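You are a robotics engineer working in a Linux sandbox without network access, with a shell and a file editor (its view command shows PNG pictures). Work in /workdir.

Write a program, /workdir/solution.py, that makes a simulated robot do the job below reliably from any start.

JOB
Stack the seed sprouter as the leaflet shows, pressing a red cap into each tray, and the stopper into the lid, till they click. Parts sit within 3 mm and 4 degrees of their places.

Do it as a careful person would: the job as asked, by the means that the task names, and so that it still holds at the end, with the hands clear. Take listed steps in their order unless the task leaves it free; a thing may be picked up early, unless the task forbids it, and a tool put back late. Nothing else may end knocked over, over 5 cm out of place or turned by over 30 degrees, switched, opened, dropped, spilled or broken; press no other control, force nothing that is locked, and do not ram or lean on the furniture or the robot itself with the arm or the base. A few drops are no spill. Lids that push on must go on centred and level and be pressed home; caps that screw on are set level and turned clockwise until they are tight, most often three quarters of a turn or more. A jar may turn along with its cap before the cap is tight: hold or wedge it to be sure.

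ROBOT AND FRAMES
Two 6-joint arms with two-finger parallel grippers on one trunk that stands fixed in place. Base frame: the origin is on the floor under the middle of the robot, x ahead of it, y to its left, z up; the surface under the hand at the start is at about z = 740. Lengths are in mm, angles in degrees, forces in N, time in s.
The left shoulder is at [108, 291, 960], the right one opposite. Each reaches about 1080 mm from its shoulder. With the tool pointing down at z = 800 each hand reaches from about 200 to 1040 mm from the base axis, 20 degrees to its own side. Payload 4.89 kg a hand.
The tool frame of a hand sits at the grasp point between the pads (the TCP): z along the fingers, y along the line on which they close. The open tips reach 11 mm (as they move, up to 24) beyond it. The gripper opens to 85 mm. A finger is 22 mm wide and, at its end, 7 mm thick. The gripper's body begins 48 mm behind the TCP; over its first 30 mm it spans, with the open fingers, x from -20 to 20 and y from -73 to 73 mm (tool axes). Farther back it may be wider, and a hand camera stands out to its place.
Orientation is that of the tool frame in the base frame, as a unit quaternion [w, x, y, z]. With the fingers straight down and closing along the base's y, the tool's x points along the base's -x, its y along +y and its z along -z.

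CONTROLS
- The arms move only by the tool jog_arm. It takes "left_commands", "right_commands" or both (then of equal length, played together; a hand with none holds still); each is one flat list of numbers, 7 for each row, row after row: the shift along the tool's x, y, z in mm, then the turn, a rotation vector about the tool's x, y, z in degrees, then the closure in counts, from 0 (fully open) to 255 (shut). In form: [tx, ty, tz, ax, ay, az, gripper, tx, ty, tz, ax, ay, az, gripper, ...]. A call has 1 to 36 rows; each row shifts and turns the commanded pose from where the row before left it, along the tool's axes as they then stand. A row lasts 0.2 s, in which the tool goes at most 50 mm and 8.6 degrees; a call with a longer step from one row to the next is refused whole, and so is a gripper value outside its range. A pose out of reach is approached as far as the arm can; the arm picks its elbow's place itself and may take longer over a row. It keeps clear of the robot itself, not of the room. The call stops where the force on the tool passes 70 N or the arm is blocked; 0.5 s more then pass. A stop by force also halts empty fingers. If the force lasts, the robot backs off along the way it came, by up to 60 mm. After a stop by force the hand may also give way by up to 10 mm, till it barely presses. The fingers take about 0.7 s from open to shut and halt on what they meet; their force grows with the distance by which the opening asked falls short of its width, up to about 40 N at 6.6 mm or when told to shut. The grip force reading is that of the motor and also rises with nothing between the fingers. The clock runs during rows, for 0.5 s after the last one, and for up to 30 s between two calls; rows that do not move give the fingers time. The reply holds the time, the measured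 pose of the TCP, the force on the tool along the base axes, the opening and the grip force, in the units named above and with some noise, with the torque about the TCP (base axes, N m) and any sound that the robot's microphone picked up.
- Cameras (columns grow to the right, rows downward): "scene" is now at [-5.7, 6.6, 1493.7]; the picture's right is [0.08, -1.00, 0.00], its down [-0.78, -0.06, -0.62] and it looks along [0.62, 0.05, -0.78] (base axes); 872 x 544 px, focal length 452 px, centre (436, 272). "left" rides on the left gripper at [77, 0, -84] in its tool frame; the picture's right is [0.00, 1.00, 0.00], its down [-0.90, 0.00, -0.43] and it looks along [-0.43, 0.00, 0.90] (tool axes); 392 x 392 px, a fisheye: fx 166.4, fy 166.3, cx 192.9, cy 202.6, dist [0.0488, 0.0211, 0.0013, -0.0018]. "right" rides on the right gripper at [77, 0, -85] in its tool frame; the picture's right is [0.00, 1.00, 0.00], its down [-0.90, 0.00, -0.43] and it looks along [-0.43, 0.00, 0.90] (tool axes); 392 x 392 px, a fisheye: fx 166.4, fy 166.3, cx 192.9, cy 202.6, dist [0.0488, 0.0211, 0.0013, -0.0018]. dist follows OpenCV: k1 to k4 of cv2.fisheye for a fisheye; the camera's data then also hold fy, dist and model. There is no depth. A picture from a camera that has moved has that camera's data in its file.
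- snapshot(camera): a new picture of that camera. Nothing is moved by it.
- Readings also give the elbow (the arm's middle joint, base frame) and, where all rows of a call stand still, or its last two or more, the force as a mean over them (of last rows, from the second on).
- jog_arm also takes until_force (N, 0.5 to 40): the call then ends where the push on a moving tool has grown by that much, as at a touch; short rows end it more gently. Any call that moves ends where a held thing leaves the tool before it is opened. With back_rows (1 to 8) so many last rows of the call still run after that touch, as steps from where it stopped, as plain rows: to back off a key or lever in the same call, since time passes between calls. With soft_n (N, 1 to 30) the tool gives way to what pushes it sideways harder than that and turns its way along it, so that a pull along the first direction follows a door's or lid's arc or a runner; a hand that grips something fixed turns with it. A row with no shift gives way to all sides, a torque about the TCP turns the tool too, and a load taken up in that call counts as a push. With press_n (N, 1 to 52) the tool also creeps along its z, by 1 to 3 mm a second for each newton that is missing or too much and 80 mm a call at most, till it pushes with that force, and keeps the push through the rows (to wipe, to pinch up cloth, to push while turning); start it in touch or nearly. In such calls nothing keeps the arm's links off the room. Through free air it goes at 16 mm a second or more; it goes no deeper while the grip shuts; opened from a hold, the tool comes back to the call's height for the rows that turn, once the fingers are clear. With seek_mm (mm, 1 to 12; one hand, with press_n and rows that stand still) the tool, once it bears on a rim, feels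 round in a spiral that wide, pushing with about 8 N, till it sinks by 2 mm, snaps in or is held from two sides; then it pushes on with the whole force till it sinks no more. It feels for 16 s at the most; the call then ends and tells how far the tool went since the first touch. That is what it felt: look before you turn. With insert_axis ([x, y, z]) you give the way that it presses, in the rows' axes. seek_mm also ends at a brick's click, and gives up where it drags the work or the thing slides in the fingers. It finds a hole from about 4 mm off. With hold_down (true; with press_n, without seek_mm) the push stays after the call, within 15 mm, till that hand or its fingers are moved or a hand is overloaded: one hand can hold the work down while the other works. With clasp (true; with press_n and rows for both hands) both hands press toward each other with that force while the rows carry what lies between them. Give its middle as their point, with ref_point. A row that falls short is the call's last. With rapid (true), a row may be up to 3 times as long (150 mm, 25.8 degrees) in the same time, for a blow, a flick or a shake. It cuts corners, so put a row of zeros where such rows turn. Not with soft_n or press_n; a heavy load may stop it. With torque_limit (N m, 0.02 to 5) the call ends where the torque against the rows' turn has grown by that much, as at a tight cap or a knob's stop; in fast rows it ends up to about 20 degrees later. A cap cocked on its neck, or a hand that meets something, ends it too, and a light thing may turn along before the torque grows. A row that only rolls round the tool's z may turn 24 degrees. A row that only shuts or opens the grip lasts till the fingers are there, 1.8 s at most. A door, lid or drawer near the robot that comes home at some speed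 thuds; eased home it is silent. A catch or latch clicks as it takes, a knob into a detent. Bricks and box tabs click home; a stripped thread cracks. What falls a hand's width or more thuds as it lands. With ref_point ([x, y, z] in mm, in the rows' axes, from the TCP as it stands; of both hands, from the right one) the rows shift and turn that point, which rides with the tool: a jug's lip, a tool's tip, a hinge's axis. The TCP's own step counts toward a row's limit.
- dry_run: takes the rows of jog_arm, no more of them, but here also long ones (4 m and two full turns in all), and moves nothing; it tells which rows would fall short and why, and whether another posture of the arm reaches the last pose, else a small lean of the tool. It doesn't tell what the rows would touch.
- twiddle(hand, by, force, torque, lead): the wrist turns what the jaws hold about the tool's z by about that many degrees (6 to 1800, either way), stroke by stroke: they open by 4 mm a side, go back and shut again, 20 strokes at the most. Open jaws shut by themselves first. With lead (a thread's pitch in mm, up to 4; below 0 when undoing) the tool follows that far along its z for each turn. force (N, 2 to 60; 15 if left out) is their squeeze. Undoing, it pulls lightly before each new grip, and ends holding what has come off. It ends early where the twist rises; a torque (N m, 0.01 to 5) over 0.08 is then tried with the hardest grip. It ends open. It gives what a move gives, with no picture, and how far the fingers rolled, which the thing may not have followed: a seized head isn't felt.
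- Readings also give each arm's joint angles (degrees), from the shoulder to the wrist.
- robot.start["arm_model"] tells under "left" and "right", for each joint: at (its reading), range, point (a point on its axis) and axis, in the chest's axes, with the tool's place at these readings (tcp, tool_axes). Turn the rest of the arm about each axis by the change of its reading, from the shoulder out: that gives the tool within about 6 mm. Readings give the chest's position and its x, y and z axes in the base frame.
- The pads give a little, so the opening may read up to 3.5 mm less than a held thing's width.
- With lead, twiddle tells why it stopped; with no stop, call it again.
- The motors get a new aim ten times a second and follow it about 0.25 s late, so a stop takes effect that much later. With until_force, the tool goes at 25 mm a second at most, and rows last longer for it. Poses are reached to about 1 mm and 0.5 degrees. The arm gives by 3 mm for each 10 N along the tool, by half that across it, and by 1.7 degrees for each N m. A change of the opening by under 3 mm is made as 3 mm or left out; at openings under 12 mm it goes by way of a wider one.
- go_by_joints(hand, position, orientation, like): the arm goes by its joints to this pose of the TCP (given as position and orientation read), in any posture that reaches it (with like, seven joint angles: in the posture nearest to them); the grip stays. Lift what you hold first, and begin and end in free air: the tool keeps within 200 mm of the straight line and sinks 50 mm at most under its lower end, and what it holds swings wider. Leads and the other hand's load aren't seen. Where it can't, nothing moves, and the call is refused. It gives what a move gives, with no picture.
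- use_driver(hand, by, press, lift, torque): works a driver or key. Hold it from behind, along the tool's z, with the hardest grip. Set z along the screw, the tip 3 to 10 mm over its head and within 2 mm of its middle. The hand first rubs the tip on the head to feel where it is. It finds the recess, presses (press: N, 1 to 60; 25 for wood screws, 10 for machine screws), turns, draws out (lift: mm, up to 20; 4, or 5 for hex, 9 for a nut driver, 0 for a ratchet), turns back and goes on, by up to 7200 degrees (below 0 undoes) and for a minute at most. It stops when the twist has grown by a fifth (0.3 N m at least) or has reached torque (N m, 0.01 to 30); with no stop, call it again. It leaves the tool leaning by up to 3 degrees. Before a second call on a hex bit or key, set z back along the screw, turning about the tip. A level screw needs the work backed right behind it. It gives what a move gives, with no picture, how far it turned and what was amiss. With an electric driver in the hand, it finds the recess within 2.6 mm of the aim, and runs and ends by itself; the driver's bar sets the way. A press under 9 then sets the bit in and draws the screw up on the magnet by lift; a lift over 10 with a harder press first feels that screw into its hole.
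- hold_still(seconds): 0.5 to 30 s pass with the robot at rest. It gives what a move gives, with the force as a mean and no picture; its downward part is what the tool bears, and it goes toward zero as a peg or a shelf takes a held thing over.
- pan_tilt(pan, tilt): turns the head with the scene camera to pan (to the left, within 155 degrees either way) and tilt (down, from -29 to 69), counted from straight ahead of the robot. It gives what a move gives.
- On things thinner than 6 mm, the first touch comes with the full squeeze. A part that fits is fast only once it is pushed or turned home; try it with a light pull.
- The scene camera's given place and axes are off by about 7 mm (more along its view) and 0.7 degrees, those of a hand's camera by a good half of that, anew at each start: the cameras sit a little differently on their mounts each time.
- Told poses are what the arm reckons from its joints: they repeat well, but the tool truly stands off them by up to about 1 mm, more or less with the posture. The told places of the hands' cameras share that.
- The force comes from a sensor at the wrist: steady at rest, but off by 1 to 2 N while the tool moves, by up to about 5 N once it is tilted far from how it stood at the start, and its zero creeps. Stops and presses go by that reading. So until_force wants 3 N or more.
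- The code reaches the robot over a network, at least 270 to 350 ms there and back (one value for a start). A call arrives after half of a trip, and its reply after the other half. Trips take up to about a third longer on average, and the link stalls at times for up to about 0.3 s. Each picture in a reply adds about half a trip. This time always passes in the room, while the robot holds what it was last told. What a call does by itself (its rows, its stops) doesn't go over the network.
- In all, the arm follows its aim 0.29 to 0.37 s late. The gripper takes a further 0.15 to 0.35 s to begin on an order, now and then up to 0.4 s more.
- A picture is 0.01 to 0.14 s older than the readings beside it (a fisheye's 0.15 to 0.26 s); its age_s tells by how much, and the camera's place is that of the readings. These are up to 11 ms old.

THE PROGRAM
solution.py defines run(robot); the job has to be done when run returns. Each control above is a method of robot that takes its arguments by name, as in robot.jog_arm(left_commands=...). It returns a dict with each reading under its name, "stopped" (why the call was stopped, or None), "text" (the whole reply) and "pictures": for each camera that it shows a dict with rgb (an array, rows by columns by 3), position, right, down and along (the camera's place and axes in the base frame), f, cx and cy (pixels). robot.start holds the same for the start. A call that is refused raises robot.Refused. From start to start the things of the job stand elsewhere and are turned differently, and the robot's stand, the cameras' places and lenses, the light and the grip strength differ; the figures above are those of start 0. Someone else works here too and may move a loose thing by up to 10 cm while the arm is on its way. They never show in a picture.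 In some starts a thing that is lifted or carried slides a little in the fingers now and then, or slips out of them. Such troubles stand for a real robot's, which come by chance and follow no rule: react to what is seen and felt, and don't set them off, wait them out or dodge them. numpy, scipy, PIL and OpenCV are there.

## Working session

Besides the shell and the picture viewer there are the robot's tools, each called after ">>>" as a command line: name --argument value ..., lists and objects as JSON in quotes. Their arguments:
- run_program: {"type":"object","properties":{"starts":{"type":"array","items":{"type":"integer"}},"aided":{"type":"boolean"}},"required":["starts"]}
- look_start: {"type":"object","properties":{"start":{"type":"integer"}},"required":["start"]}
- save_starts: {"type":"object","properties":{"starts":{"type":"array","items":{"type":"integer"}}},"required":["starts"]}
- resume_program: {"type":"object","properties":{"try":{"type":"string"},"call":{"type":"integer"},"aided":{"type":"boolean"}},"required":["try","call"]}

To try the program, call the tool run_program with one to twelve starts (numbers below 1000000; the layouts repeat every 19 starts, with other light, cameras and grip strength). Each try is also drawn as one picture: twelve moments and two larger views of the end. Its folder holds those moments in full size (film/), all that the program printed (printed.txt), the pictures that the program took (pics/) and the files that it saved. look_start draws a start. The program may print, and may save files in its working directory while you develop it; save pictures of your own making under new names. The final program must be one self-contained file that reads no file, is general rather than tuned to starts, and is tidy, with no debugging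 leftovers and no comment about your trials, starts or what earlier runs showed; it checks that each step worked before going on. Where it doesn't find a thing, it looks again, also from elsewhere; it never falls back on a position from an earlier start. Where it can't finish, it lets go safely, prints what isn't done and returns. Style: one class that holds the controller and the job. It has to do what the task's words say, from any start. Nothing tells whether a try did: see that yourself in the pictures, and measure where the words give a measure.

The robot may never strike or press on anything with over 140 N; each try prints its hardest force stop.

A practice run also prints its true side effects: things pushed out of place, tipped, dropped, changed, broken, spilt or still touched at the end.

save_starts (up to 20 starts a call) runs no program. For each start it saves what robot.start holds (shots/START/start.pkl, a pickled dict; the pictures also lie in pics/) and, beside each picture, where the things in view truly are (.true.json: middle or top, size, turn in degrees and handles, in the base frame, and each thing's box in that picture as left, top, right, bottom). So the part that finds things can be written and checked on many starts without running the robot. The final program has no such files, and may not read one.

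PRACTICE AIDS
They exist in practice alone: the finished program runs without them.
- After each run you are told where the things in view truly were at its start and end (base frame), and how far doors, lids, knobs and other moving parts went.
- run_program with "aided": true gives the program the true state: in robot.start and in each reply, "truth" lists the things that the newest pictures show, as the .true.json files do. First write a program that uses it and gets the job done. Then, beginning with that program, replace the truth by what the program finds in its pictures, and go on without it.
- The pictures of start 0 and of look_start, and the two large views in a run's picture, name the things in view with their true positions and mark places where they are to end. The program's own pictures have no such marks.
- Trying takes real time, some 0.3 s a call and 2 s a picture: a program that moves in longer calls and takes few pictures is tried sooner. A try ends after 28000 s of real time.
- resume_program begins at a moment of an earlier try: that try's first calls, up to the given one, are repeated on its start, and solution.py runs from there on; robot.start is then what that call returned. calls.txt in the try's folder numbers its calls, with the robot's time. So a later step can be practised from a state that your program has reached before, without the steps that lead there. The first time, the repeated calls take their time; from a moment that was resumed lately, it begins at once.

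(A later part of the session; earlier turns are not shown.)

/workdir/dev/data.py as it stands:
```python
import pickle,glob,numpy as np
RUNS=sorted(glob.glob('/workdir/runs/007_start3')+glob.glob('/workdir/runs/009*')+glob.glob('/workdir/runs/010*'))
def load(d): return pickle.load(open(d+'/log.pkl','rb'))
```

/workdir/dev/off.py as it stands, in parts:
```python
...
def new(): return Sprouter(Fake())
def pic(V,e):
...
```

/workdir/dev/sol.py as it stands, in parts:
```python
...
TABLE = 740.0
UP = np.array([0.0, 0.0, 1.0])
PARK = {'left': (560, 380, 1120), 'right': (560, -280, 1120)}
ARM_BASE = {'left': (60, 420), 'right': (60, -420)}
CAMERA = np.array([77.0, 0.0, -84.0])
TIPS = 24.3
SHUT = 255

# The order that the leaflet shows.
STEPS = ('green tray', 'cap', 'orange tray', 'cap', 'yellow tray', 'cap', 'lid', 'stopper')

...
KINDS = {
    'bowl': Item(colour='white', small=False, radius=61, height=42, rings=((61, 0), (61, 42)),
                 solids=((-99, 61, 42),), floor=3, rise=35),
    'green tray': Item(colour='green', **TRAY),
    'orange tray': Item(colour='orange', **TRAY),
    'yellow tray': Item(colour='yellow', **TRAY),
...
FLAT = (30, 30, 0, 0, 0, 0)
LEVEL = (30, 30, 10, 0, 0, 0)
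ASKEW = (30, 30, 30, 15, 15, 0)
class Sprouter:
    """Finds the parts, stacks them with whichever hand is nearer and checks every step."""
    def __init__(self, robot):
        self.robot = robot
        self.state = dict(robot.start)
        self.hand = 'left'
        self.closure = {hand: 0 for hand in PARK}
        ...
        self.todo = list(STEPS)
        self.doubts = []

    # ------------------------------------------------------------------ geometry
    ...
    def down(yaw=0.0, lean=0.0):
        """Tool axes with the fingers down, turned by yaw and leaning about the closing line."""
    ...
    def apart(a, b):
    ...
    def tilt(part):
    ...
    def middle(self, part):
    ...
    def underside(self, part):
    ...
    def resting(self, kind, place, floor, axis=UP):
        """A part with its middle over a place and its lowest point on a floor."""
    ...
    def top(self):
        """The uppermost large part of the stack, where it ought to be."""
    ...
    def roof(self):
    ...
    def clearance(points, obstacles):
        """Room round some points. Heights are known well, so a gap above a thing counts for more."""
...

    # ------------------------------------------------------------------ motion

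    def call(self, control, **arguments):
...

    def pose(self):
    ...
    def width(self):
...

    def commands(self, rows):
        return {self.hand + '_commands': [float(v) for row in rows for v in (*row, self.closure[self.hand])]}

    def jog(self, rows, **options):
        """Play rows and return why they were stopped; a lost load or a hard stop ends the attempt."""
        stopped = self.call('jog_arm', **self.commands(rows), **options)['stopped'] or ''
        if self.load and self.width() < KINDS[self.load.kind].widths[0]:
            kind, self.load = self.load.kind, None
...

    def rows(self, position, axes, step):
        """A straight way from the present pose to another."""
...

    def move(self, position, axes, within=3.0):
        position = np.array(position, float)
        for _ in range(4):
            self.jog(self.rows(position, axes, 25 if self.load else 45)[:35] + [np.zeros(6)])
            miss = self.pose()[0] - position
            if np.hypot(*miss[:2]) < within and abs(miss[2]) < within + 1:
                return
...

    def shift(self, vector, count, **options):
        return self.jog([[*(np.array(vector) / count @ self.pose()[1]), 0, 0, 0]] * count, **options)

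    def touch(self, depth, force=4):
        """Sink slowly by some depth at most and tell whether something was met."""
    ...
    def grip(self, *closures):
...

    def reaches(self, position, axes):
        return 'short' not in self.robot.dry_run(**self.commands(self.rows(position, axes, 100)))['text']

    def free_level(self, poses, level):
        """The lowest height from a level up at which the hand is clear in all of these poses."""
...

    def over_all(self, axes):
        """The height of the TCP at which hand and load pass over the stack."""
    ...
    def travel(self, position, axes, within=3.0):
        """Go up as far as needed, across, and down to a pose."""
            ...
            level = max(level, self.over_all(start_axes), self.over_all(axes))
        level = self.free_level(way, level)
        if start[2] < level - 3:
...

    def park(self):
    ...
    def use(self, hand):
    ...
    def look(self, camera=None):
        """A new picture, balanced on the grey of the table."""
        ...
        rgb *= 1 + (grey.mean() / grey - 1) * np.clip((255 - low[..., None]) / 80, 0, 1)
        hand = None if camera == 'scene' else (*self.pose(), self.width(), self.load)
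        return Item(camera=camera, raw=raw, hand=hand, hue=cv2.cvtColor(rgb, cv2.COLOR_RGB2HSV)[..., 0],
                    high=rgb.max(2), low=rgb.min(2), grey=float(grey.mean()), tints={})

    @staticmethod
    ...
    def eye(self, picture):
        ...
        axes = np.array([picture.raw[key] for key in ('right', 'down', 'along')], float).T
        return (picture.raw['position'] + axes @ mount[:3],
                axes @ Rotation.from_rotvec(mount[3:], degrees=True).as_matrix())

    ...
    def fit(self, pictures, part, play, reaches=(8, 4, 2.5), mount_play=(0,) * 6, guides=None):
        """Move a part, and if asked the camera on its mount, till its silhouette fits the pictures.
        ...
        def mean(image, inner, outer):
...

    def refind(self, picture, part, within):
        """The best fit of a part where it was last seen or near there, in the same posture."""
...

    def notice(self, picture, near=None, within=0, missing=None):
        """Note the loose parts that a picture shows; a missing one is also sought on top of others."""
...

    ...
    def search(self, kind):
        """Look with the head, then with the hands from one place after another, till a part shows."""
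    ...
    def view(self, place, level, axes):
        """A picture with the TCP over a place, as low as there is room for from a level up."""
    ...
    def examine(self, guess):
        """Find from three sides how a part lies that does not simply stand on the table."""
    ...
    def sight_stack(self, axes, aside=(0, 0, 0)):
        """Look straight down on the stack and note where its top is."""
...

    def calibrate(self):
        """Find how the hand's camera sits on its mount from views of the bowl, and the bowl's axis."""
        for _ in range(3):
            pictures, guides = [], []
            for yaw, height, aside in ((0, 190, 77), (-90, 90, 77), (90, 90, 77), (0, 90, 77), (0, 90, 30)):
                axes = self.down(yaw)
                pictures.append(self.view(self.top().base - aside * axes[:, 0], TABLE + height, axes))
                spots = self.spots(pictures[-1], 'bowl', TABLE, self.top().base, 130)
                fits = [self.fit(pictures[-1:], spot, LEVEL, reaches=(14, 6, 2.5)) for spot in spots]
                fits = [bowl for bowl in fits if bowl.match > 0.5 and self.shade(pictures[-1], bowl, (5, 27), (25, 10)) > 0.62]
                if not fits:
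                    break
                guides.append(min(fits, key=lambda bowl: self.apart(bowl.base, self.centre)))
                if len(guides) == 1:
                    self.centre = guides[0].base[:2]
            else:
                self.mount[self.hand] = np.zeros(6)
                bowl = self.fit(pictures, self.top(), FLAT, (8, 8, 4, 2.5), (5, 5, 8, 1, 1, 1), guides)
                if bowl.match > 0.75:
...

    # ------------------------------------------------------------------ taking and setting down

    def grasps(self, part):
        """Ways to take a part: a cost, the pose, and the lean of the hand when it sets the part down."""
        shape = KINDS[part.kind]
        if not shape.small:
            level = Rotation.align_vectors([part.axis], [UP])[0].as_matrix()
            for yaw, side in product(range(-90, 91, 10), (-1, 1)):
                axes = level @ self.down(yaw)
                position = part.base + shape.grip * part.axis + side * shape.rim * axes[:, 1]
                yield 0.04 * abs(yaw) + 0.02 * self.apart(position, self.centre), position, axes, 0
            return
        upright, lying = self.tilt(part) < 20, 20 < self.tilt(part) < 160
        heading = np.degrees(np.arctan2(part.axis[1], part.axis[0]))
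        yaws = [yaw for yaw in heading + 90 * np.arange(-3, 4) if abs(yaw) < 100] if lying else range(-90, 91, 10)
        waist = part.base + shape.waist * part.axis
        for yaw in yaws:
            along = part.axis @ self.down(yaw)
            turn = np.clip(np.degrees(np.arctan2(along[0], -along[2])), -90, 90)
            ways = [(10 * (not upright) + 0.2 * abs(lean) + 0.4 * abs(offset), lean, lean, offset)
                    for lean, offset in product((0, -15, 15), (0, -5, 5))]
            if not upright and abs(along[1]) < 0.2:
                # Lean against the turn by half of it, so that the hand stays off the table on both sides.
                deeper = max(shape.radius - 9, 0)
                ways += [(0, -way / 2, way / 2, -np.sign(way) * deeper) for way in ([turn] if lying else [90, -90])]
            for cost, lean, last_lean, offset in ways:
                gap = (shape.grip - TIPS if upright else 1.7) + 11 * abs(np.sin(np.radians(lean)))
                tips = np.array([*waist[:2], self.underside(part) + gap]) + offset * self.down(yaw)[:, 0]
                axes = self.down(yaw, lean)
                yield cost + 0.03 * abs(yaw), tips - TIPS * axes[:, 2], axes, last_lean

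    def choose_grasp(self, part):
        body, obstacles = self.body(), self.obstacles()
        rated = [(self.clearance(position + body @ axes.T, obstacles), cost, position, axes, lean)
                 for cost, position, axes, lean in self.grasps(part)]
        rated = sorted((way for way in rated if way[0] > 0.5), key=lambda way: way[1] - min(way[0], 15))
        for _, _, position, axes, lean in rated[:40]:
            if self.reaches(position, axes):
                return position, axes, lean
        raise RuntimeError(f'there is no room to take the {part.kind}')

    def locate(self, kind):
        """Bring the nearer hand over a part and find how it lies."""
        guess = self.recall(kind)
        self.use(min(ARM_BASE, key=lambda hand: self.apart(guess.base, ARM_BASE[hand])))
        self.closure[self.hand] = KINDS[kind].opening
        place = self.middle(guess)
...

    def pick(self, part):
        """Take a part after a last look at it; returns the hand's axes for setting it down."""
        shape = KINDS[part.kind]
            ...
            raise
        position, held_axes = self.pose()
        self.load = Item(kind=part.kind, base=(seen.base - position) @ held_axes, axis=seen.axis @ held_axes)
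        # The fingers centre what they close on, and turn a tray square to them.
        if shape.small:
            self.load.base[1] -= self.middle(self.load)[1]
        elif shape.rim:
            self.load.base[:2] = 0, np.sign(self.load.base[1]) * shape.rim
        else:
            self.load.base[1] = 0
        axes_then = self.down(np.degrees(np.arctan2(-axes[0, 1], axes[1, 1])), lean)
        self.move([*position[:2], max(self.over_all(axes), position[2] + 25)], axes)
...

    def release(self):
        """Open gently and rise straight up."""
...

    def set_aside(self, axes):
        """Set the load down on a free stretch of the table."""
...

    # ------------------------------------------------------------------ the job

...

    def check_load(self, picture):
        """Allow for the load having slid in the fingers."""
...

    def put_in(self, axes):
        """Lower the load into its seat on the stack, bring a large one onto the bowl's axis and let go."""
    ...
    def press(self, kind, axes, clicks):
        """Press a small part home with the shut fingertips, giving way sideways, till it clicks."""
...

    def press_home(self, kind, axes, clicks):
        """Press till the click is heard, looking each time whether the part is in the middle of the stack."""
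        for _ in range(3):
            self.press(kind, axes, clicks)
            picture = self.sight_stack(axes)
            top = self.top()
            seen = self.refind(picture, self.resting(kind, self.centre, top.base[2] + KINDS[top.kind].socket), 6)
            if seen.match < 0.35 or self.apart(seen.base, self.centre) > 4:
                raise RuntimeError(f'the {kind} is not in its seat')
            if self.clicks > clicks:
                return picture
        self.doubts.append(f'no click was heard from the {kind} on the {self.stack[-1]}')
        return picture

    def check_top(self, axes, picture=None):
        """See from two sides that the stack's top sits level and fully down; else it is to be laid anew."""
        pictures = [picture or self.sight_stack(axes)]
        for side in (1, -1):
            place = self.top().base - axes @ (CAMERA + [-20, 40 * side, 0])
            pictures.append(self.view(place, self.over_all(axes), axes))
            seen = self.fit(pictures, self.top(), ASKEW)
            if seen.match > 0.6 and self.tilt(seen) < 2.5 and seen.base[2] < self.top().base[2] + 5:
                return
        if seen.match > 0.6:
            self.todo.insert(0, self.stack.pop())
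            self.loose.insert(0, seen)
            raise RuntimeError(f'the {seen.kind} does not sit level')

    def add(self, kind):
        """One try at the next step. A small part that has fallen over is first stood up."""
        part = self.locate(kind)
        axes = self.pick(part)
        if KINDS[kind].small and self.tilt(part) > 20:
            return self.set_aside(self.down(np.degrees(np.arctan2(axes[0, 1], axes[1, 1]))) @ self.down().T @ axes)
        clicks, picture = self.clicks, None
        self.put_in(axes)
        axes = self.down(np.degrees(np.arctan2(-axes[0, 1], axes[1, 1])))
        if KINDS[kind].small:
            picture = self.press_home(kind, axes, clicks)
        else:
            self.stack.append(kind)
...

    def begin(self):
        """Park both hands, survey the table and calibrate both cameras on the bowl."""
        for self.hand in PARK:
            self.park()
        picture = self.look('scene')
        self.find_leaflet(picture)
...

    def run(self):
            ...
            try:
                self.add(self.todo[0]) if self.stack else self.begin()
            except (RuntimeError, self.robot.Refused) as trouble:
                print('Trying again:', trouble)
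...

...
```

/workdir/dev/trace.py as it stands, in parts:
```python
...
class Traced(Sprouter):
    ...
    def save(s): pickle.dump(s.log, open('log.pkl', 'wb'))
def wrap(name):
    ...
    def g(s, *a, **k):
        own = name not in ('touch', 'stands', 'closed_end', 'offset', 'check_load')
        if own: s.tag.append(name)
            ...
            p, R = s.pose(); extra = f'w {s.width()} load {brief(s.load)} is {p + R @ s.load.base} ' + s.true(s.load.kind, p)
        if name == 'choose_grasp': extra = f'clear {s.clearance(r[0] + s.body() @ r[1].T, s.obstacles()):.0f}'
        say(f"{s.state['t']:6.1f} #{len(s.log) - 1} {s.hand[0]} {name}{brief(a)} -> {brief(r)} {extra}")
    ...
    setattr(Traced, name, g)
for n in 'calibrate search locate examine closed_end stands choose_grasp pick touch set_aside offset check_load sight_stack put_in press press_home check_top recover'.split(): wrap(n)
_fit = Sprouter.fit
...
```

View /tmp/s.png

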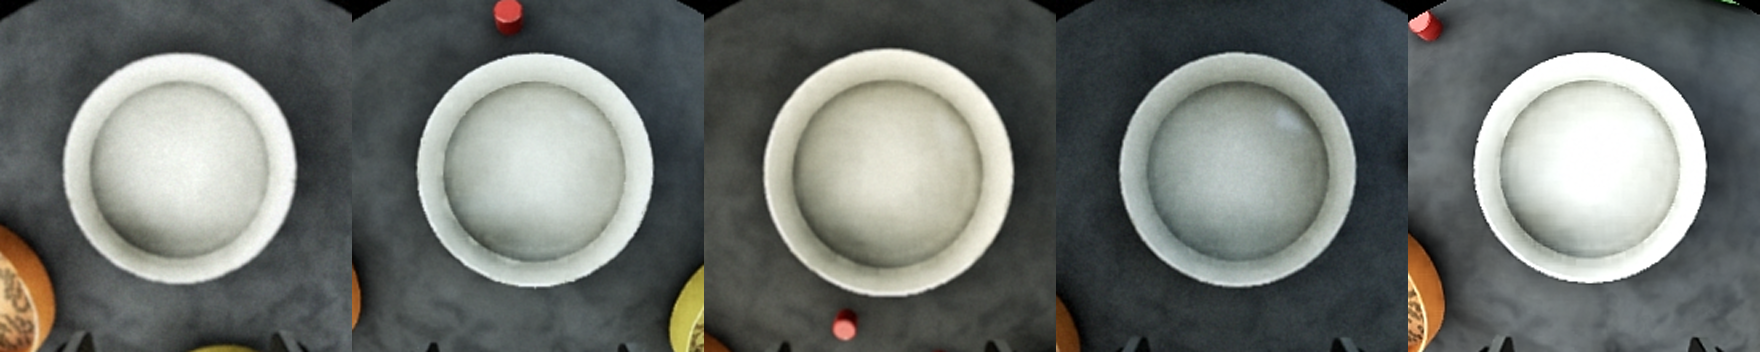

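```bash
cd /workdir && cat dev/sol.py dev/trace.py > solution.py && cat >> solution.py <<'E'

def run(robot):
    s = Traced(robot)
    for s.hand in PARK: s.park()
    b = [t for t in robot.start['truth'] if 'bowl' in t['name']][0]['centre']
    s.stack, s.centre = ['bowl'], np.array(b[:2], float)
    for hand in PARK:
        s.use(hand)
        for height, yaws in ((90, (0, -45, -90, -135, -45, 45, 90, 135, 45)), (240, (0, -90, 0, 90, 0))):
            for yaw in yaws:
                axes = s.down(yaw)
                s.view(s.top().base - 77 * axes[:, 0], TABLE + height, axes)
        for yaw in (0, -90, 0, 90, 0):
            s.view(s.top().base, TABLE + 90, s.down(yaw))
    s.save()
E
```

```text
(no output)
```

>>> run_program --starts '[12,4]' --aided true

```text
start 12: the program ran to its end; ended at 143 s after 79 calls; force stops 0; side effects: none; picture: runs/019_start12/film.png
truly, at the start (base frame, mm): green seed tray middle [498.0, 449.0, 758.0], turned 149.0 degrees; orange seed tray middle [649.0, -47.0, 758.0], turned -165.0 degrees; yellow seed tray middle [680.0, 321.0, 758.0], turned 4.0 degrees; sprouter lid middle [577.0, -248.0, 753.0], turned 112.0 degrees; siphon cap middle [796.0, 33.0, 748.0], turned 130.0 degrees; siphon cap middle [381.0, -66.0, 748.0], turned -161.0 degrees; siphon cap middle [481.0, 135.0, 748.0], turned -33.0 degrees; vent stopper middle [573.0, 290.0, 750.0], turned -61.0 degrees; sprouter bowl middle [580.0, 150.0, 761.0], turned -90.0 degrees
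truly, at the end (base frame, mm): green seed tray middle [498.0, 449.0, 758.0], turned 149.0 degrees; orange seed tray middle [649.0, -47.0, 758.0], turned -165.0 degrees; yellow seed tray middle [680.0, 321.0, 758.0], turned 4.0 degrees; sprouter lid middle [577.0, -248.0, 753.0], turned 112.0 degrees; siphon cap middle [796.0, 33.0, 748.0], turned 130.0 degrees; siphon cap middle [381.0, -66.0, 748.0], turned -161.0 degrees; siphon cap middle [481.0, 135.0, 748.0], turned -33.0 degrees; vent stopper middle [573.0, 290.0, 750.0], turned -61.0 degrees; sprouter bowl middle [580.0, 150.0, 761.0], turned -90.0 degrees; leaflet middle [949.0, -112.0, 873.0], turned -90.0 degrees

start 4: the program ran to its end; ended at 146 s after 79 calls; force stops 0; side effects: none; picture: runs/019_start4/film.png
truly, at the start (base frame, mm): green seed tray middle [397.0, 83.0, 758.0], turned -86.0 degrees; orange seed tray middle [661.0, -173.0, 758.0], turned -5.0 degrees; yellow seed tray middle [690.0, 253.0, 758.0], turned 61.0 degrees; sprouter lid middle [665.0, -375.0, 753.0], turned -170.0 degrees; siphon cap middle [328.0, -187.0, 748.0], turned 135.0 degrees; siphon cap middle [733.0, 18.0, 748.0], turned 67.0 degrees; siphon cap middle [473.0, -106.0, 748.0], turned 70.0 degrees; vent stopper middle [574.0, 272.0, 750.0], turned -107.0 degrees; sprouter bowl middle [580.0, 0.0, 761.0], turned -90.0 degrees; leaflet middle [946.0, -225.0, 873.0], turned -86.0 degrees
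truly, at the end (base frame, mm): green seed tray middle [397.0, 83.0, 758.0], turned -86.0 degrees; orange seed tray middle [661.0, -173.0, 758.0], turned -5.0 degrees; yellow seed tray middle [690.0, 253.0, 758.0], turned 61.0 degrees; sprouter lid middle [665.0, -375.0, 753.0], turned -170.0 degrees; siphon cap middle [328.0, -187.0, 748.0], turned 135.0 degrees; siphon cap middle [733.0, 18.0, 748.0], turned 67.0 degrees; siphon cap middle [473.0, -106.0, 748.0], turned 70.0 degrees; vent stopper middle [574.0, 272.0, 750.0], turned -107.0 degrees; sprouter bowl middle [580.0, 0.0, 761.0], turned -90.0 degrees; leaflet middle [946.0, -225.0, 873.0], turned -86.0 degrees
```

```bash
cd /workdir && cat > /tmp/a.py <<'E'
import sys; sys.path[:0]=['/workdir/dev']
from off import *
import pickle
for r,b in (('019_start12',(580,150.)),('019_start4',(580,0.))):
    L = pickle.load(open(f'/workdir/runs/{r}/log.pkl','rb'))
    for h in ('left','right'):
        V=new(); V.stack=['bowl']; V.centre=np.array(b,float)
        E=[e for e in L if e['cam']==h]
        P=[pic(V,e) for e in E]
        G=[V.fit([p],V.top(),LEVEL,reaches=(14,6,2.5)) for p in P]
        f=V.fit(P,V.top(),FLAT,(8,8,4,2.5),(5,5,8,1,1,1),G)
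        print(r,h,'all',f.base-[*b,740],round(f.match,2),V.mount[h])
        for p,e in zip(P,E):
            g=V.fit([p],f,LEVEL,reaches=(4,2.5))
            R=p.hand[1]
            # told camera in the tool frame
            c=(np.array(p.raw['position'])-p.hand[0])@R
            A=R.T@np.array([p.raw[k] for k in('right','down','along')]).T
            print('   yaw %4.0f z %4.0f'%(np.degrees(np.arctan2(-R[0,1],R[1,1])),p.hand[0][2]),g.base-[*b,740],round(g.match,2),'cam',c,Rotation.from_matrix(A).as_rotvec(degrees=True))
E
python3 /tmp/a.py
```

```text
019_start12 left all [ 0.82 -1.31  0.  ] 0.83 [ 1.64 -2.95 -6.01 -0.25  0.33 -0.22]
   yaw   -0 z  829 [ 0.52 -1.24 -1.15] 0.96 cam [ 76.6  -1.3 -84. ] [-19.95 -19.68  88.33]
   yaw  -45 z  830 [ 0.8  -1.21 -1.25] 0.95 cam [ 75.85  -0.26 -83.88] [-19.87 -20.01  88.23]
   yaw  -90 z  830 [ 0.81 -1.35 -1.09] 0.96 cam [ 75.76   0.4  -84.01] [-19.83 -20.03  88.34]
   yaw -135 z  829 [ 0.83 -1.43 -1.1 ] 0.96 cam [ 76.36   0.76 -84.  ] [-19.94 -20.04  88.27]
   yaw  -45 z  831 [ 0.59 -1.07 -1.4 ] 0.92 cam [ 76.08  -0.18 -83.8 ] [-19.87 -19.95  88.41]
   yaw   45 z  830 [ 0.78 -1.41 -0.97] 0.95 cam [ 77.24  -0.72 -83.98] [-20.06 -19.93  88.4 ]
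   yaw   90 z  830 [ 0.78 -1.16 -0.86] 0.96 cam [ 77.74  -0.32 -83.78] [-20.18 -19.98  88.36]
   yaw  135 z  829 [ 1.07 -1.32 -0.95] 0.97 cam [ 77.75   0.58 -83.84] [-20.08 -20.11  88.44]
   yaw   45 z  830 [ 0.85 -1.49 -1.04] 0.97 cam [ 77.34  -0.89 -83.84] [-20.05 -19.93  88.31]
   yaw   -0 z  980 [ 0.67 -1.42 -2.08] 0.96 cam [ 76.23  -0.91 -83.61] [-19.98 -19.8   88.23]
   yaw  -90 z  980 [ 0.66 -1.25 -1.9 ] 0.95 cam [ 76.16   0.32 -83.92] [-19.81 -19.97  88.2 ]
   yaw    0 z  980 [ 0.61 -1.14 -2.06] 0.96 cam [ 76.61  -0.79 -83.74] [-20.05 -19.89  88.42]
   yaw   90 z  980 [ 0.72 -1.58 -2.03] 0.97 cam [ 77.91  -0.18 -83.75] [-20.08 -20.05  88.41]
   yaw   -0 z  980 [ 0.48 -1.44 -1.94] 0.95 cam [ 76.5  -0.9 -83.9] [-20.   -19.87  88.26]
   yaw    0 z  829 [ 1.16 -1.2   1.28] 0.71 cam [ 76.53  -0.55 -84.05] [-19.89 -19.82  88.37]
   yaw  -90 z  831 [ 0.8  -1.07  2.6 ] 0.76 cam [ 75.66   0.19 -84.01] [-19.81 -19.94  88.28]
   yaw   -0 z  830 [ 1.52 -1.4   0.3 ] 0.71 cam [ 76.33  -0.8  -83.75] [-19.88 -19.88  88.44]
   yaw   90 z  830 [ 0.83 -1.29  1.59] 0.92 cam [ 77.8   -0.18 -83.9 ] [-20.04 -19.97  88.39]
   yaw   -0 z  830 [ 1.06 -1.36  0.83] 0.69 cam [ 76.63  -1.1  -84.05] [-19.93 -19.84  88.26]
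019_start12 right all [-0.47 -0.49  0.  ] 0.83 [ 0.23  1.58 -0.12 -0.56 -0.04 -0.42]
   yaw   -0 z  830 [-0.58 -0.65 -0.59] 0.96 cam [ 76.63  -0.7  -84.45] [-19.92 -19.77  88.38]
   yaw  -45 z  830 [-0.75 -0.42 -0.61] 0.97 cam [ 76.8   -0.64 -84.24] [-19.85 -20.01  88.26]
   yaw  -90 z  830 [-0.4  -0.22 -0.86] 0.96 cam [ 76.48   0.1  -84.31] [-19.91 -20.08  88.24]
   yaw -135 z  830 [-0.2  -0.35 -0.96] 0.96 cam [ 76.4    0.53 -83.98] [-19.9  -20.11  88.28]
   yaw  -45 z  830 [-0.48 -0.48 -0.59] 0.96 cam [ 76.07  -0.26 -84.04] [-19.77 -19.91  88.35]
   yaw   45 z  830 [-0.5  -0.47 -0.79] 0.98 cam [ 77.29  -0.28 -84.14] [-20.08 -19.93  88.48]
   yaw   90 z  830 [-0.54 -0.69 -0.78] 0.97 cam [ 77.61   0.3  -84.15] [-20.1  -19.94  88.44]
   yaw  135 z  830 [-0.5  -0.49 -0.58] 0.97 cam [ 76.94   0.63 -84.64] [-20.08 -20.09  88.41]
   yaw   45 z  830 [-0.49 -0.53 -0.53] 0.97 cam [ 77.47  -0.32 -84.17] [-20.04 -19.94  88.22]
   yaw   -0 z  981 [-1.07 -0.47 -0.51] 0.93 cam [ 77.19  -0.35 -84.27] [-19.85 -19.81  88.27]
   yaw  -90 z  981 [-0.75 -0.35 -0.47] 0.98 cam [ 76.39   0.02 -84.45] [-19.87 -20.08  88.24]
   yaw    0 z  980 [-0.52 -0.17 -0.87] 0.96 cam [ 76.74  -0.34 -84.19] [-20.01 -19.93  88.42]
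   yaw   90 z  980 [-0.51 -0.59 -1.06] 0.97 cam [ 77.68  -0.04 -84.61] [-20.11 -19.99  88.37]
   yaw   -0 z  980 [-0.91 -0.62 -0.51] 0.94 cam [ 77.03  -0.74 -84.46] [-19.92 -19.85  88.24]
   yaw   -0 z  830 [-0.24 -0.39  1.46] 0.74 cam [ 76.7   -0.55 -84.4 ] [-19.91 -19.8   88.34]
   yaw  -90 z  830 [-0.37 -0.52  1.48] 0.77 cam [ 76.1   -0.02 -84.2 ] [-19.85 -19.94  88.2 ]
   yaw    0 z  830 [-0.46 -0.63  2.03] 0.76 cam [ 76.97  -0.87 -84.34] [-20.04 -19.87  88.44]
   yaw   90 z  830 [-0.49 -0.84  3.31] 0.95 cam [ 77.4    0.18 -84.5 ] [-20.02 -20.    88.39]
   yaw   -0 z  830 [-0.86 -0.64  2.34] 0.76 cam [ 76.83  -1.   -84.25] [-20.   -19.76  88.33]
019_start4 left all [ 0.8  -0.63  0.  ] 0.83 [-7.41  0.25 -7.31  0.01  0.38 -0.41]
   yaw   -0 z  830 [ 0.81 -0.48 -1.11] 0.95 cam [ 75.9   -0.65 -83.8 ] [-19.94 -19.96  88.34]
   yaw  -45 z  830 [ 0.71 -0.46 -1.3 ] 0.95 cam [ 75.44   0.31 -83.64] [-19.9  -19.99  88.42]
   yaw  -90 z  830 [ 0.77 -0.43 -1.28] 0.96 cam [ 76.02   1.03 -83.69] [-19.96 -20.1   88.37]
   yaw -135 z  831 [ 0.93 -0.8  -1.39] 0.96 cam [ 76.88   1.48 -83.68] [-19.97 -20.02  88.41]
   yaw  -45 z  830 [ 0.69 -0.48 -1.16] 0.95 cam [ 75.79   0.36 -83.54] [-19.92 -20.09  88.49]
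   yaw   45 z  830 [ 0.68 -0.76 -1.11] 0.96 cam [ 76.74  -1.31 -84.  ] [-19.97 -19.87  88.49]
   yaw   90 z  831 [ 0.77 -0.69 -1.22] 0.95 cam [ 77.6   -0.84 -83.81] [-19.93 -20.    88.43]
   yaw  135 z  830 [ 0.7  -0.61 -1.31] 0.92 cam [ 77.99   0.01 -83.8 ] [-19.96 -19.94  88.44]
   yaw   45 z  829 [ 0.7  -0.81 -1.29] 0.95 cam [ 76.73  -1.36 -83.66] [-19.94 -20.03  88.37]
   yaw   -0 z  980 [ 0.48 -0.4  -2.29] 0.93 cam [ 76.03  -0.82 -83.75] [-20.03 -19.94  88.38]
   yaw  -90 z  980 [ 0.75 -0.25 -2.08] 0.94 cam [ 76.3    0.45 -83.5 ] [-20.01 -20.02  88.29]
   yaw    0 z  980 [ 0.61 -0.71 -1.88] 0.93 cam [ 75.83  -0.62 -83.75] [-19.94 -19.97  88.52]
   yaw   90 z  980 [ 0.59 -1.04 -2.17] 0.93 cam [ 77.6   -0.72 -83.5 ] [-19.98 -20.03  88.47]
   yaw   -0 z  980 [ 0.83 -0.72 -2.5 ] 0.95 cam [ 75.77  -0.72 -83.75] [-19.97 -20.01  88.34]
   yaw    0 z  830 [ 0.93 -0.68  1.22] 0.72 cam [ 75.93  -0.63 -83.5 ] [-19.97 -20.02  88.42]
   yaw  -90 z  830 [ 0.72 -0.53  2.28] 0.77 cam [ 76.27   0.85 -83.57] [-20.03 -20.01  88.31]
   yaw   -0 z  830 [ 0.76 -0.76  1.65] 0.72 cam [ 75.77  -0.47 -83.8 ] [-19.89 -19.97  88.48]
   yaw   90 z  831 [ 0.94 -0.39  1.44] 0.94 cam [ 77.32  -0.88 -83.59] [-19.93 -19.98  88.46]
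   yaw    0 z  831 [ 1.   -0.85  1.25] 0.72 cam [ 75.77  -0.87 -83.55] [-20.   -19.94  88.35]
019_start4 right all [ 0.27 -0.92  0.  ] 0.83 [-4.91 -1.56  0.94 -0.02  0.56  0.  ]
   yaw   -0 z  829 [ 0.3  -0.87 -1.03] 0.98 cam [ 76.3  -0.9 -84.5] [-19.96 -19.98  88.41]
   yaw  -45 z  831 [ 0.11 -1.05 -1.06] 0.96 cam [ 76.06  -0.57 -84.43] [-19.97 -20.02  88.37]
   yaw  -90 z  830 [ 0.26 -0.72 -0.97] 0.96 cam [ 76.1    0.08 -84.2 ] [-20.04 -19.93  88.32]
   yaw -135 z  830 [ 0.3  -0.79 -0.98] 0.97 cam [ 76.44   0.82 -84.3 ] [-19.97 -20.01  88.41]
   yaw  -45 z  829 [ 0.25 -0.81 -0.95] 0.95 cam [ 76.03  -0.31 -84.47] [-19.94 -20.04  88.46]
   yaw   45 z  831 [ 0.13 -0.94 -0.89] 0.95 cam [ 77.14  -0.86 -84.7 ] [-19.99 -19.9   88.41]
   yaw   90 z  830 [-0.06 -1.06 -1.08] 0.97 cam [ 77.66   0.21 -84.12] [-19.98 -19.97  88.48]
   yaw  135 z  829 [ 0.44 -1.02 -0.91] 0.97 cam [ 77.9    0.26 -84.27] [-20.04 -20.05  88.51]
   yaw   45 z  830 [ 0.1  -0.99 -1.12] 0.97 cam [ 77.08  -0.73 -84.16] [-19.94 -19.97  88.33]
   yaw    0 z  980 [-0.04 -0.91 -2.18] 0.96 cam [ 76.27  -0.38 -84.45] [-19.89 -20.06  88.39]
   yaw  -90 z  981 [ 0.2  -0.59 -1.81] 0.95 cam [ 76.28   0.28 -84.01] [-19.98 -20.09  88.31]
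   yaw    0 z  978 [ 0.13 -0.99 -2.07] 0.97 cam [ 76.54  -0.98 -84.29] [-20.03 -20.04  88.48]
   yaw   90 z  980 [ 0.18 -1.32 -1.93] 0.96 cam [ 77.56  -0.14 -84.07] [-19.98 -19.98  88.5 ]
   yaw   -0 z  980 [ 0.25 -0.77 -2.35] 0.95 cam [ 76.33  -0.57 -84.46] [-19.91 -19.98  88.31]
   yaw    0 z  830 [ 0.66 -1.13  0.88] 0.72 cam [ 76.41  -0.92 -84.3 ] [-19.94 -19.99  88.49]
   yaw  -90 z  831 [ 0.37 -1.59  0.16] 0.74 cam [ 76.1    0.32 -84.1 ] [-19.9  -20.09  88.32]
   yaw   -0 z  829 [ 0.7  -0.97  0.99] 0.74 cam [ 76.64  -0.57 -84.19] [-19.99 -20.02  88.41]
   yaw   90 z  830 [ 0.29 -0.67  1.6 ] 0.92 cam [ 77.54  -0.2  -84.08] [-20.03 -20.    88.42]
   yaw    0 z  830 [ 0.73 -1.02  0.8 ] 0.76 cam [ 76.67  -1.02 -84.24] [-19.99 -19.96  88.36]
```

```bash
cd /workdir && cat > /tmp/a.py <<'E'
import sys; sys.path[:0]=['/workdir/dev']
from off import *
import pickle, copy
for mode in ('told','tool','camaxes'):
  for r,b in (('019_start12',(580,150.)),('019_start4',(580,0.))):
    L = pickle.load(open(f'/workdir/runs/{r}/log.pkl','rb'))
    for h in ('left','right'):
        V=new(); V.stack=['bowl']; V.centre=np.array(b,float)
        E=[e for e in L if e['cam']==h]
        P=[pic(V,e) for e in E]
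        for p in P:
            A=np.array([p.raw[k] for k in('right','down','along')]).T
            if mode=='tool': p.raw['position']=p.hand[0]+p.hand[1]@CAMERA
            if mode=='camaxes': p.raw['position']=p.hand[0]+A@np.array([0,-33,-109.])
        S=[P[i] for i in (9,2,6,0,14)]
        G=[V.fit([p],V.top(),LEVEL,reaches=(14,6,2.5)) for p in S]
        f=V.fit(S,V.top(),FLAT,(8,8,4,2.5),(5,5,8,1,1,1),G)
        D=np.array([V.fit([p],f,FLAT,reaches=(4,2.5)).base[:2]-b for p in P])
        print(mode,r,h,f.base[:2]-b,round(f.match,2),'mean',D.mean(0),'sd',D.std(0), 'yaw0 top',D[[0,9,11,13]].mean(0))
E
python3 /tmp/a.py
```

```text
told 019_start12 left [ 0.73 -1.26] 0.85 mean [ 0.84 -1.32] sd [0.38 0.34] yaw0 top [ 0.43 -1.2 ]
told 019_start12 right [-0.43 -0.53] 0.84 mean [-0.29 -0.51] sd [0.42 0.45] yaw0 top [-0.37 -0.51]
told 019_start4 left [ 0.83 -0.54] 0.86 mean [ 0.9  -0.66] sd [0.32 0.37] yaw0 top [ 0.79 -0.69]
told 019_start4 right [ 0.22 -0.92] 0.86 mean [ 0.37 -0.91] sd [0.38 0.35] yaw0 top [ 0.22 -0.95]
tool 019_start12 left [ 0.44 -0.18] 0.83 mean [ 0.62 -0.28] sd [0.42 0.39] yaw0 top [ 0.34 -0.08]
tool 019_start12 right [-0.44  0.12] 0.86 mean [-0.32  0.19] sd [0.37 0.32] yaw0 top [-0.63  0.27]
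tool 019_start4 left [-0.09  0.24] 0.85 mean [-0.04  0.09] sd [0.33 0.39] yaw0 top [-0.23  0.02]
tool 019_start4 right [ 0.14 -0.08] 0.87 mean [ 0.19 -0.06] sd [0.45 0.44] yaw0 top [0.11 0.12]
camaxes 019_start12 left [ 0.65 -0.37] 0.84 mean [ 0.75 -0.41] sd [0.47 0.41] yaw0 top [ 0.52 -0.22]
camaxes 019_start12 right [-0.31  0.06] 0.85 mean [-0.22  0.11] sd [0.4  0.34] yaw0 top [-0.54  0.21]
camaxes 019_start4 left [-0.07  0.24] 0.85 mean [-0.03  0.13] sd [0.34 0.38] yaw0 top [-0.19  0.07]
camaxes 019_start4 right [ 0.03 -0.05] 0.87 mean [ 0.17 -0.07] sd [0.41 0.38] yaw0 top [0.02 0.09]
```

```bash
cd /workdir && cp dev/sol.py dev/sol_v2.py && python3 - <<'E'
s = open('dev/sol.py').read()
def swap(start, end, new):
    global s
    a = s.index(start); b = s.index(end, a)
    s = s[:a] + new + s[b:]
def rep(old, new):
    global s
    assert s.count(old) == 1, (s.count(old), old)
    s = s.replace(old, new)

rep("ARM_BASE = {'left': (60, 420), 'right': (60, -420)}\n",
    "ARM_BASE = {'left': (60, 420, 960), 'right': (60, -420, 960)}\n")
rep("TIPS = 24.3\nSHUT = 255\n", "TIPS = 24.3\nSHUT = 255\nYAWS = range(-90, 91, 10)\nLEANS = (0, -15, 15, -30, 30)\n")
rep("        self.doubts = []\n", "        self.corrections = 3\n        self.doubts = []\n")

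rep('''    # ------------------------------------------------------------------ motion
''', '''    def slack(self, position, axes):
        """How much farther upper arm and forearm could stretch than they have to for a pose."""
        wrist = position - 242 * axes[:, 2] - ARM_BASE[self.hand]
        out = np.hypot(*wrist[:2])
        lean = np.arctan2(axes[:2, 2] @ wrist[:2] / out, -axes[2, 2])
        return 808 - np.hypot(np.sqrt(out ** 2 - 133 ** 2) - 100 * np.cos(lean), wrist[2] - 100 * np.sin(lean))

    # ------------------------------------------------------------------ motion
''')
swap("    def commands(self, rows):", "    def jog(self", "")
rep('''        stopped = self.call('jog_arm', **self.commands(rows), **options)['stopped'] or \'\'
''', '''        commands = [float(value) for row in rows for value in (*row, self.closure[self.hand])]
        stopped = self.call('jog_arm', **{self.hand + '_commands': commands}, **options)['stopped'] or \'\'
''')
swap("    def rows(self, position", "    def shift(self", '''    def way(self, position, axes, step):
        """Evenly spaced poses from the present one to another. The wrist never turns round the back."""
        start, start_axes = self.pose()
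        first, last = (Rotation.from_matrix(end @ self.down().T).as_rotvec(degrees=True) for end in (start_axes, axes))
        count = int(max(np.linalg.norm(position - start) / step, np.linalg.norm(last - first) / 8)) + 1
        return [(start + share * (position - start),
                 Rotation.from_rotvec(first + share * (last - first), degrees=True).as_matrix() @ self.down())
                for share in np.linspace(0, 1, count + 1)]

    def move(self, position, axes, within=3.0):
        """Go straight to a pose, or as near to it as the arm reaches."""
        position = np.array(position, float)
        while self.slack(position, axes) < 0:
            position[:2] += 0.002 * (ARM_BASE[self.hand] - position)[:2]
        for _ in range(4):
            way = self.way(position, axes, 25 if self.load else 45)
            rows = [[*((end - start) @ before), *Rotation.from_matrix(before.T @ after).as_rotvec(degrees=True)]
                    for (start, before), (end, after) in zip(way, way[1:])]
            self.jog(rows[:35] + [np.zeros(6)])
            miss = self.pose()[0] - position
            if np.hypot(*miss[:2]) < within and abs(miss[2]) < within + 1 and len(rows) <= 35:
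                return
        if np.linalg.norm(miss) > 5:
            raise RuntimeError(f'the {self.hand} hand does not reach {position.round()}')

''')
swap("    def reaches(self", "    def free_level(", "")
rep('''        position = np.array(position, float)
        turn = Rotation.from_matrix(start_axes.T @ axes).as_rotvec()
        way = [(start + share * (position - start), start_axes @ Rotation.from_rotvec(share * turn).as_matrix())
               for share in np.linspace(0, 1, 9)]
''', '''        position = np.array(position, float)
''')
rep("level = self.free_level(way, level)", "level = self.free_level(self.way(position, axes, 20), level)")

rep('''        hand = None if camera == 'scene' else (*self.pose(), self.width(), self.load)
        return Item(camera=camera, raw=raw, hand=hand, hue=cv2.cvtColor(rgb, cv2.COLOR_RGB2HSV)[..., 0],
                    high=rgb.max(2), low=rgb.min(2), grey=float(grey.mean()), tints={})
''', '''        picture = Item(camera=camera, raw=raw, position=np.array(raw['position'], float), hand=None, tints={},
                       hue=cv2.cvtColor(rgb, cv2.COLOR_RGB2HSV)[..., 0], high=rgb.max(2), low=rgb.min(2),
                       grey=float(grey.mean()))
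        if camera != 'scene':
            # Reckoned from the hand's own pose, what the camera sees agrees with where the fingers go.
            position, axes = self.pose()
            picture.position, picture.hand = position + axes @ CAMERA, (position, axes, self.width(), self.load)
        return picture
''')
rep("return (picture.raw['position'] + axes @ mount[:3],", "return (picture.position + axes @ mount[:3],")

swap("    def refind(self", "    def notice(self", '''    def refind(self, picture, part, within, play=FLAT, reaches=(8, 4, 2.5)):
        """The best fit of a part where it was last seen or near there, in the same posture."""
        floor = self.underside(part)
        spots = self.spots(picture, part.kind, floor, self.middle(part), within)[:3]
        guesses = [part] + [self.resting(part.kind, spot.base, floor, part.axis) for spot in spots]
        return max((self.fit([picture], guess, play, reaches) for guess in guesses), key=lambda fitted: fitted.match)

''')
swap("    def calibrate(self", "    # ------------------------------------------------------------------ taking", '''    def calibrate(self):
        """Find how the hand's camera sits on its mount from views of the bowl, and the bowl's axis."""
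        self.mount[self.hand] = np.zeros(6)
        pictures, guides = [], []
        for yaw, height, aside in ((0, 190, 77), (-90, 90, 77), (0, 90, 77), (90, 90, 77), (0, 90, 30)):
            axes = self.down(yaw)
            pictures.append(self.view(self.top().base - aside * axes[:, 0], TABLE + height, axes))
            guides.append(self.refind(pictures[-1], self.top(), 100, LEVEL, (14, 6, 2.5)))
            if guides[0].match < 0.5:
                raise RuntimeError('the bowl is not where it was')
            self.centre = guides[0].base[:2]
        bowl = self.fit(pictures, self.top(), FLAT, (8, 8, 4, 2.5), (5, 5, 8, 1, 1, 1), guides)
        if bowl.match < 0.7:
            self.mount[self.hand] = np.zeros(6)
            raise RuntimeError(f'the {self.hand} camera does not make out the bowl')
        self.centre = self.bowl_axis[self.hand] = bowl.base[:2]

''')
swap("    def grasps(self", "    def locate(self", '''    def grasps(self, part):
        """Ways to take a part: a cost, the pose, and the lean of the hand when it sets the part down."""
        shape = KINDS[part.kind]
        if shape.small:
            yield from self.small_grasps(part)
            return
        level = Rotation.align_vectors([part.axis], [UP])[0].as_matrix()
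        for yaw, lean, side in product(YAWS, LEANS, (-1, 1)):
            axes = level @ self.down(yaw, lean)
            height = shape.grip - TIPS + 11 * abs(np.sin(np.radians(lean)))
            position = part.base + height * part.axis + side * shape.rim * axes[:, 1] - TIPS * axes[:, 2]
            yield 0.04 * abs(yaw) + 0.3 * abs(lean) + 0.02 * self.apart(position, self.centre), position, axes, lean

    def small_grasps(self, part):
        """As grasps. One that has fallen over is taken so that the hand can turn it up, if there is room."""
        shape = KINDS[part.kind]
        upright, lying = self.tilt(part) < 20, 20 < self.tilt(part) < 160
        heading = np.degrees(np.arctan2(part.axis[1], part.axis[0]))
        waist = part.base + shape.waist * part.axis
        for yaw in [yaw for yaw in heading + 90 * np.arange(-3, 4) if abs(yaw) < 100] if lying else YAWS:
            along = part.axis @ self.down(yaw)
            turn = np.clip(np.degrees(np.arctan2(along[0], -along[2])), -90, 90)
            ways = [(10 * (not upright) + 0.2 * abs(lean) + 0.4 * abs(offset), lean, lean, offset)
                    for lean, offset in product(LEANS, (0, -5, 5))]
            if not upright and abs(along[1]) < 0.2:
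                # Lean against the turn by half of it, so that the hand stays off the table on both sides.
                deeper = max(shape.radius - 9, 0)
                ways += [(0, -way / 2, way / 2, -np.sign(way) * deeper) for way in ([turn] if lying else [90, -90])]
            for cost, lean, last_lean, offset in ways:
                gap = (shape.grip - TIPS if upright else 1.7) + 11 * abs(np.sin(np.radians(lean)))
                tips = np.array([*waist[:2], self.underside(part) + gap]) + offset * self.down(yaw)[:, 0]
                axes = self.down(yaw, lean)
                yield cost + 0.03 * abs(yaw), tips - TIPS * axes[:, 2], axes, last_lean

    def choose_grasp(self, part):
        """The plainest grasp that leaves room round the hand and lies well within reach."""
        body, obstacles, rated = self.body(), self.obstacles(), []
        for cost, position, axes, lean in self.grasps(part):
            room = self.clearance(position + body @ axes.T, obstacles)
            slack = self.slack(position + 35 * UP, axes)
            if room > 0.5 and slack > 0:
                rated.append((cost - min(room, 15) - 0.3 * min(slack, 30), position, axes, lean))
        if not rated:
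            raise RuntimeError(f'there is no room to take the {part.kind}')
        return min(rated, key=lambda way: way[0])[1:]

''')
rep("        self.use(min(ARM_BASE, key=lambda hand: self.apart(guess.base, ARM_BASE[hand])))\n",
    "        self.use(min(ARM_BASE, key=lambda hand: max(self.apart(guess.base, ARM_BASE[hand]),\n"
    "                                                    self.apart(self.centre, ARM_BASE[hand]))))\n")
rep('"""Bring the nearer hand over a part and find how it lies."""', '"""Bring the hand that has less far to reach over a part and find how it lies."""')
rep('"""Take a part after a last look at it; returns the hand\'s axes for setting it down."""', '"""Take a part after a last look at it; returns the hand\'s lean for setting it down."""')
swap("        position, held_axes = self.pose()\n", "    def release(self", '''        # The fingers centre what they close on, and turn a tray square to them.
        miss = self.pose()[0] - position
        left = miss * UP if 'tray' in part.kind else miss - miss @ axes[:, 1] * axes[:, 1]
        self.load = Item(kind=part.kind, base=(seen.base - position - left) @ axes, axis=seen.axis @ axes)
        self.move([*position[:2], max(self.over_all(axes), position[2] + 25)], axes)
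        return lean

''')
swap("    def set_aside(self", "    # ------------------------------------------------------------------ the job", '''    def set_aside(self, lean):
        """Set the load down on a free stretch of the table that both hands reach."""
        position, axes, obstacles = self.pose()[0], self.down(0, lean), self.obstacles()[1:]

        def merit(place):
            room = self.clearance(np.array([[*place, TABLE]]), obstacles)
            farthest = max(self.apart(place, base) for base in ARM_BASE.values())
            return min(room, 130) - 0.1 * self.apart(place, position) - 0.3 * max(farthest - 800, 0)

        places = [self.centre + offset for offset in product(range(-210, 151, 20), range(-330, 331, 20))]
        place = max((place for place in places if place[0] > 360 and 380 < self.apart(place, ARM_BASE[self.hand]) < 760),
                    key=merit)
        part = self.resting(self.load.kind, place, TABLE, axes @ self.load.axis)
        self.travel(part.base - axes @ self.load.base + 18 * UP, axes)
        self.touch(30)
        self.release()
        self.loose.insert(0, self.resting(part.kind, place, TABLE))

''')
rep('''    def check_load(self, picture):''', '''    def facing(self, lean=0.0):
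        """The hand's axes for work on the stack, turned no more than reach and room call for."""
        def room(yaw, sighting):
            axes = self.down(yaw, lean)
            over = CAMERA if sighting else self.load.base if self.load else TIPS * UP
            position = np.append(self.centre - (axes @ over)[:2], self.over_all(axes))
            return min(self.slack(position, axes), self.clearance(position + self.body() @ axes.T, self.obstacles()), 30)

        yaw = max(YAWS, key=lambda yaw: 3 * room(yaw, False) + room(yaw, True) - 0.2 * abs(yaw))
        if room(yaw, False) < 0:
            raise RuntimeError(f'the {self.hand} hand does not reach the stack')
        return self.down(yaw, lean)

    def check_load(self, picture):''')
swap("    def press_home(self", "    def begin(self", '''    def press_home(self, kind, axes, clicks):
        """Press till the click is heard; without it, look whether the part is in its seat at all."""
        for _ in range(3):
            self.press(kind, axes, clicks)
            if self.clicks > clicks:
                return
            picture, top = self.sight_stack(axes), self.top()
            seen = self.refind(picture, self.resting(kind, self.centre, top.base[2] + KINDS[top.kind].socket), 6)
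            if seen.match < 0.35 or self.apart(seen.base, self.centre) > 4:
                raise RuntimeError(f'the {kind} is not in its seat')
        self.doubts.append(f'no click was heard from the {kind} on the {self.stack[-1]}')

    def check_top(self, axes):
        """See from two sides that the stack's top sits centred, level and fully down; else it is to be laid anew."""
        pictures = [self.sight_stack(axes)]
        off_centre = self.corrections > 0 and np.linalg.norm(self.offset()) > 2
        for side in (1, -1):
            place = self.top().base - axes @ (CAMERA + [-20, 40 * side, 0])
            pictures.append(self.view(place, self.over_all(axes), axes))
            seen = self.fit(pictures, self.top(), ASKEW)
            level = self.tilt(seen) < 2.5 and seen.base[2] < self.top().base[2] + 5
            if seen.match > 0.6 and level:
                break
        if seen.match > 0.6 and (off_centre or not level):
            self.corrections -= level
            self.loose.insert(0, self.top() if level else seen)
            self.todo.insert(0, self.stack.pop())
            raise RuntimeError(f'the {seen.kind} does not sit {"centred" if level else "level"}')

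    def add(self, kind):
        """One try at the next step. A small part that has fallen over is first stood up."""
        part = self.locate(kind)
        lean = self.pick(part)
        if KINDS[kind].small and self.tilt(part) > 20:
            self.set_aside(lean)
            return
        clicks = self.clicks
        self.put_in(self.facing(lean))
        if KINDS[kind].small:
            self.press_home(kind, self.facing(), clicks)
        else:
            self.stack.append(kind)
        self.todo.pop(0)
        self.check_top(self.facing())

    def recover(self):
        """Empty the hand, lift it and look round for what has moved or fallen."""
        if self.load:
            self.set_aside(np.degrees(np.arctan2(self.load.axis[0], -self.load.axis[2])).clip(-45, 45))
        if self.todo:
            self.grip(min(self.closure[self.hand], KINDS[self.todo[0]].opening))
        position, axes = self.pose()
        self.move([*position[:2], max(position[2], self.roof() + 130)], axes)
        self.closure[self.hand] = 0
        self.move(self.pose()[0], self.down())
        if self.stack and self.todo:
            self.notice(self.look(), position, 300, missing=self.todo[0])

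''')
rep('''        for self.hand in PARK:
            self.park()
''', '''        for hand in PARK:
            self.use(hand)
        self.park()
''')
rep('''                self.add(self.todo[0]) if self.stack else self.begin()
''', '''                if self.stack:
                    self.add(self.todo[0])
                else:
                    self.begin()
''')
open('dev/sol.py','w').write(s)
t = open('dev/trace.py').read()
t = t.replace("check_top recover'", "check_top recover facing'").replace("'offset', 'check_load')", "'offset', 'check_load', 'facing')")
t = t.replace("""        if name == 'choose_grasp': extra = f'clear {s.clearance(r[0] + s.body() @ r[1].T, s.obstacles()):.0f}'""", """        if name == 'choose_grasp': extra = f'clear {s.clearance(r[0] + s.body() @ r[1].T, s.obstacles()):.0f} slack {s.slack(r[0] + 35 * UP, r[1]):.0f}'""")
open('dev/trace.py','w').write(t)
E
grep -n "def release" -A8 dev/sol.py; cat dev/sol.py dev/trace.py > solution.py; python3 - <<'E'
import sys; sys.path[:0]=['/workdir/dev']
from sol import *
class F: start={}
V=Sprouter(F())
for p,e in (((817.4,99.2,929.5),49.5),((730,18.7,830),67.7),((560.1,379.7,1120),94.4)):
    print(808-V.slack(np.array(p),V.down()), np.sqrt(425**2+392**2+2*425*392*np.cos(np.radians(e))))
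print(V.down(0,30)[:,2], V.slack(np.array([900,420,780.]),V.down(0,30)),V.slack(np.array([900,420,780.]),V.down(0,-30)))
E
```

```text
721:    def release(self):
722-        """Open gently and rise straight up."""
723-        shape, self.load = KINDS[self.load.kind], None
724-        self.grip(*range(232, shape.opening, -16)[:3 * (not shape.small and shape.rim > 0)], shape.opening)
725-        position, axes = self.pose()
726-        self.move(position + 35 * UP, axes)
727-
728-    def set_aside(self, lean):
729-        """Set the load down on a free stretch of the table that both hands reach."""
742.4742419961708 742.0815923492626
678.8820068255844 678.7663753863067
555.774010961762 555.6313704499989
[-0.5        0.        -0.8660254] -60.80169641821203 187.67447350878547
```

```bash
cd /workdir && python3 - <<'E'
s = open('dev/sol.py').read()
old = s[s.index('        """Open gently and rise straight up."""'):s.index("        position, axes = self.pose()\n        self.move(position + 35 * UP, axes)")]
s = s.replace(old, '''        """Open, by small steps on a tray's wall so as not to flick it, and rise straight up."""
        kind, self.load = self.load.kind, None
        self.grip(*((232, 216, 200) if 'tray' in kind else ()), KINDS[kind].opening)
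''')
open('dev/sol.py','w').write(s)
E
cat dev/sol.py dev/trace.py > solution.py
cat > dev/sum.py <<'E'
# short digest of traced runs
import re,sys,numpy as np
for run in sys.argv[1:]:
    print('==',run)
    out=[]; tilts=[]; 
    for l in open(run+'/log.txt'):
        l=l.rstrip()
        if 'RAISED' in l or 'thud' in l or ('STOP' in l and 'held thing' not in l): print('   ',l[:150])
        m=re.search(r'#\d+ (.) check_top.*centre \[([^\]]*)\] true \[([^\]]*)\]',l)
        if m: out.append(m[1]+str(tuple(int(float(v)) for v in m[3].split(',')[:2])).replace(' ',''))
        m=re.search(r'fit [23] <.*\[ *[-\d.]+ +[-\d.]+ +([-\d.]+) *\] ax.* m ([\d.]+)> tilt ([\d.]+)',l)
        if m: tilts.append(f'{m[3]}/{m[2][1:]}')
        m=re.search(r'choose_grasp\(<(\w+).*R\(yaw (\S+) lean (\S+)\).*clear (\S+) slack (\S+)',l)
        if m and (abs(float(m[2]))>0 or abs(float(m[3]))>0 or float(m[4])<12 or float(m[5])<30): print('    grasp',m.groups())
        m=re.search(r' (.) facing.*-> R\(yaw (\S+) lean (\S+)\)',l)
        if m and abs(float(m[2]))>0: out.append('['+m[2]+']')
        if 'examine(' in l: print('   ',l[:200])
    print('   ',' '.join(out)); print('    tilt/match',' '.join(tilts))
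E
```

```text
(no output)
```

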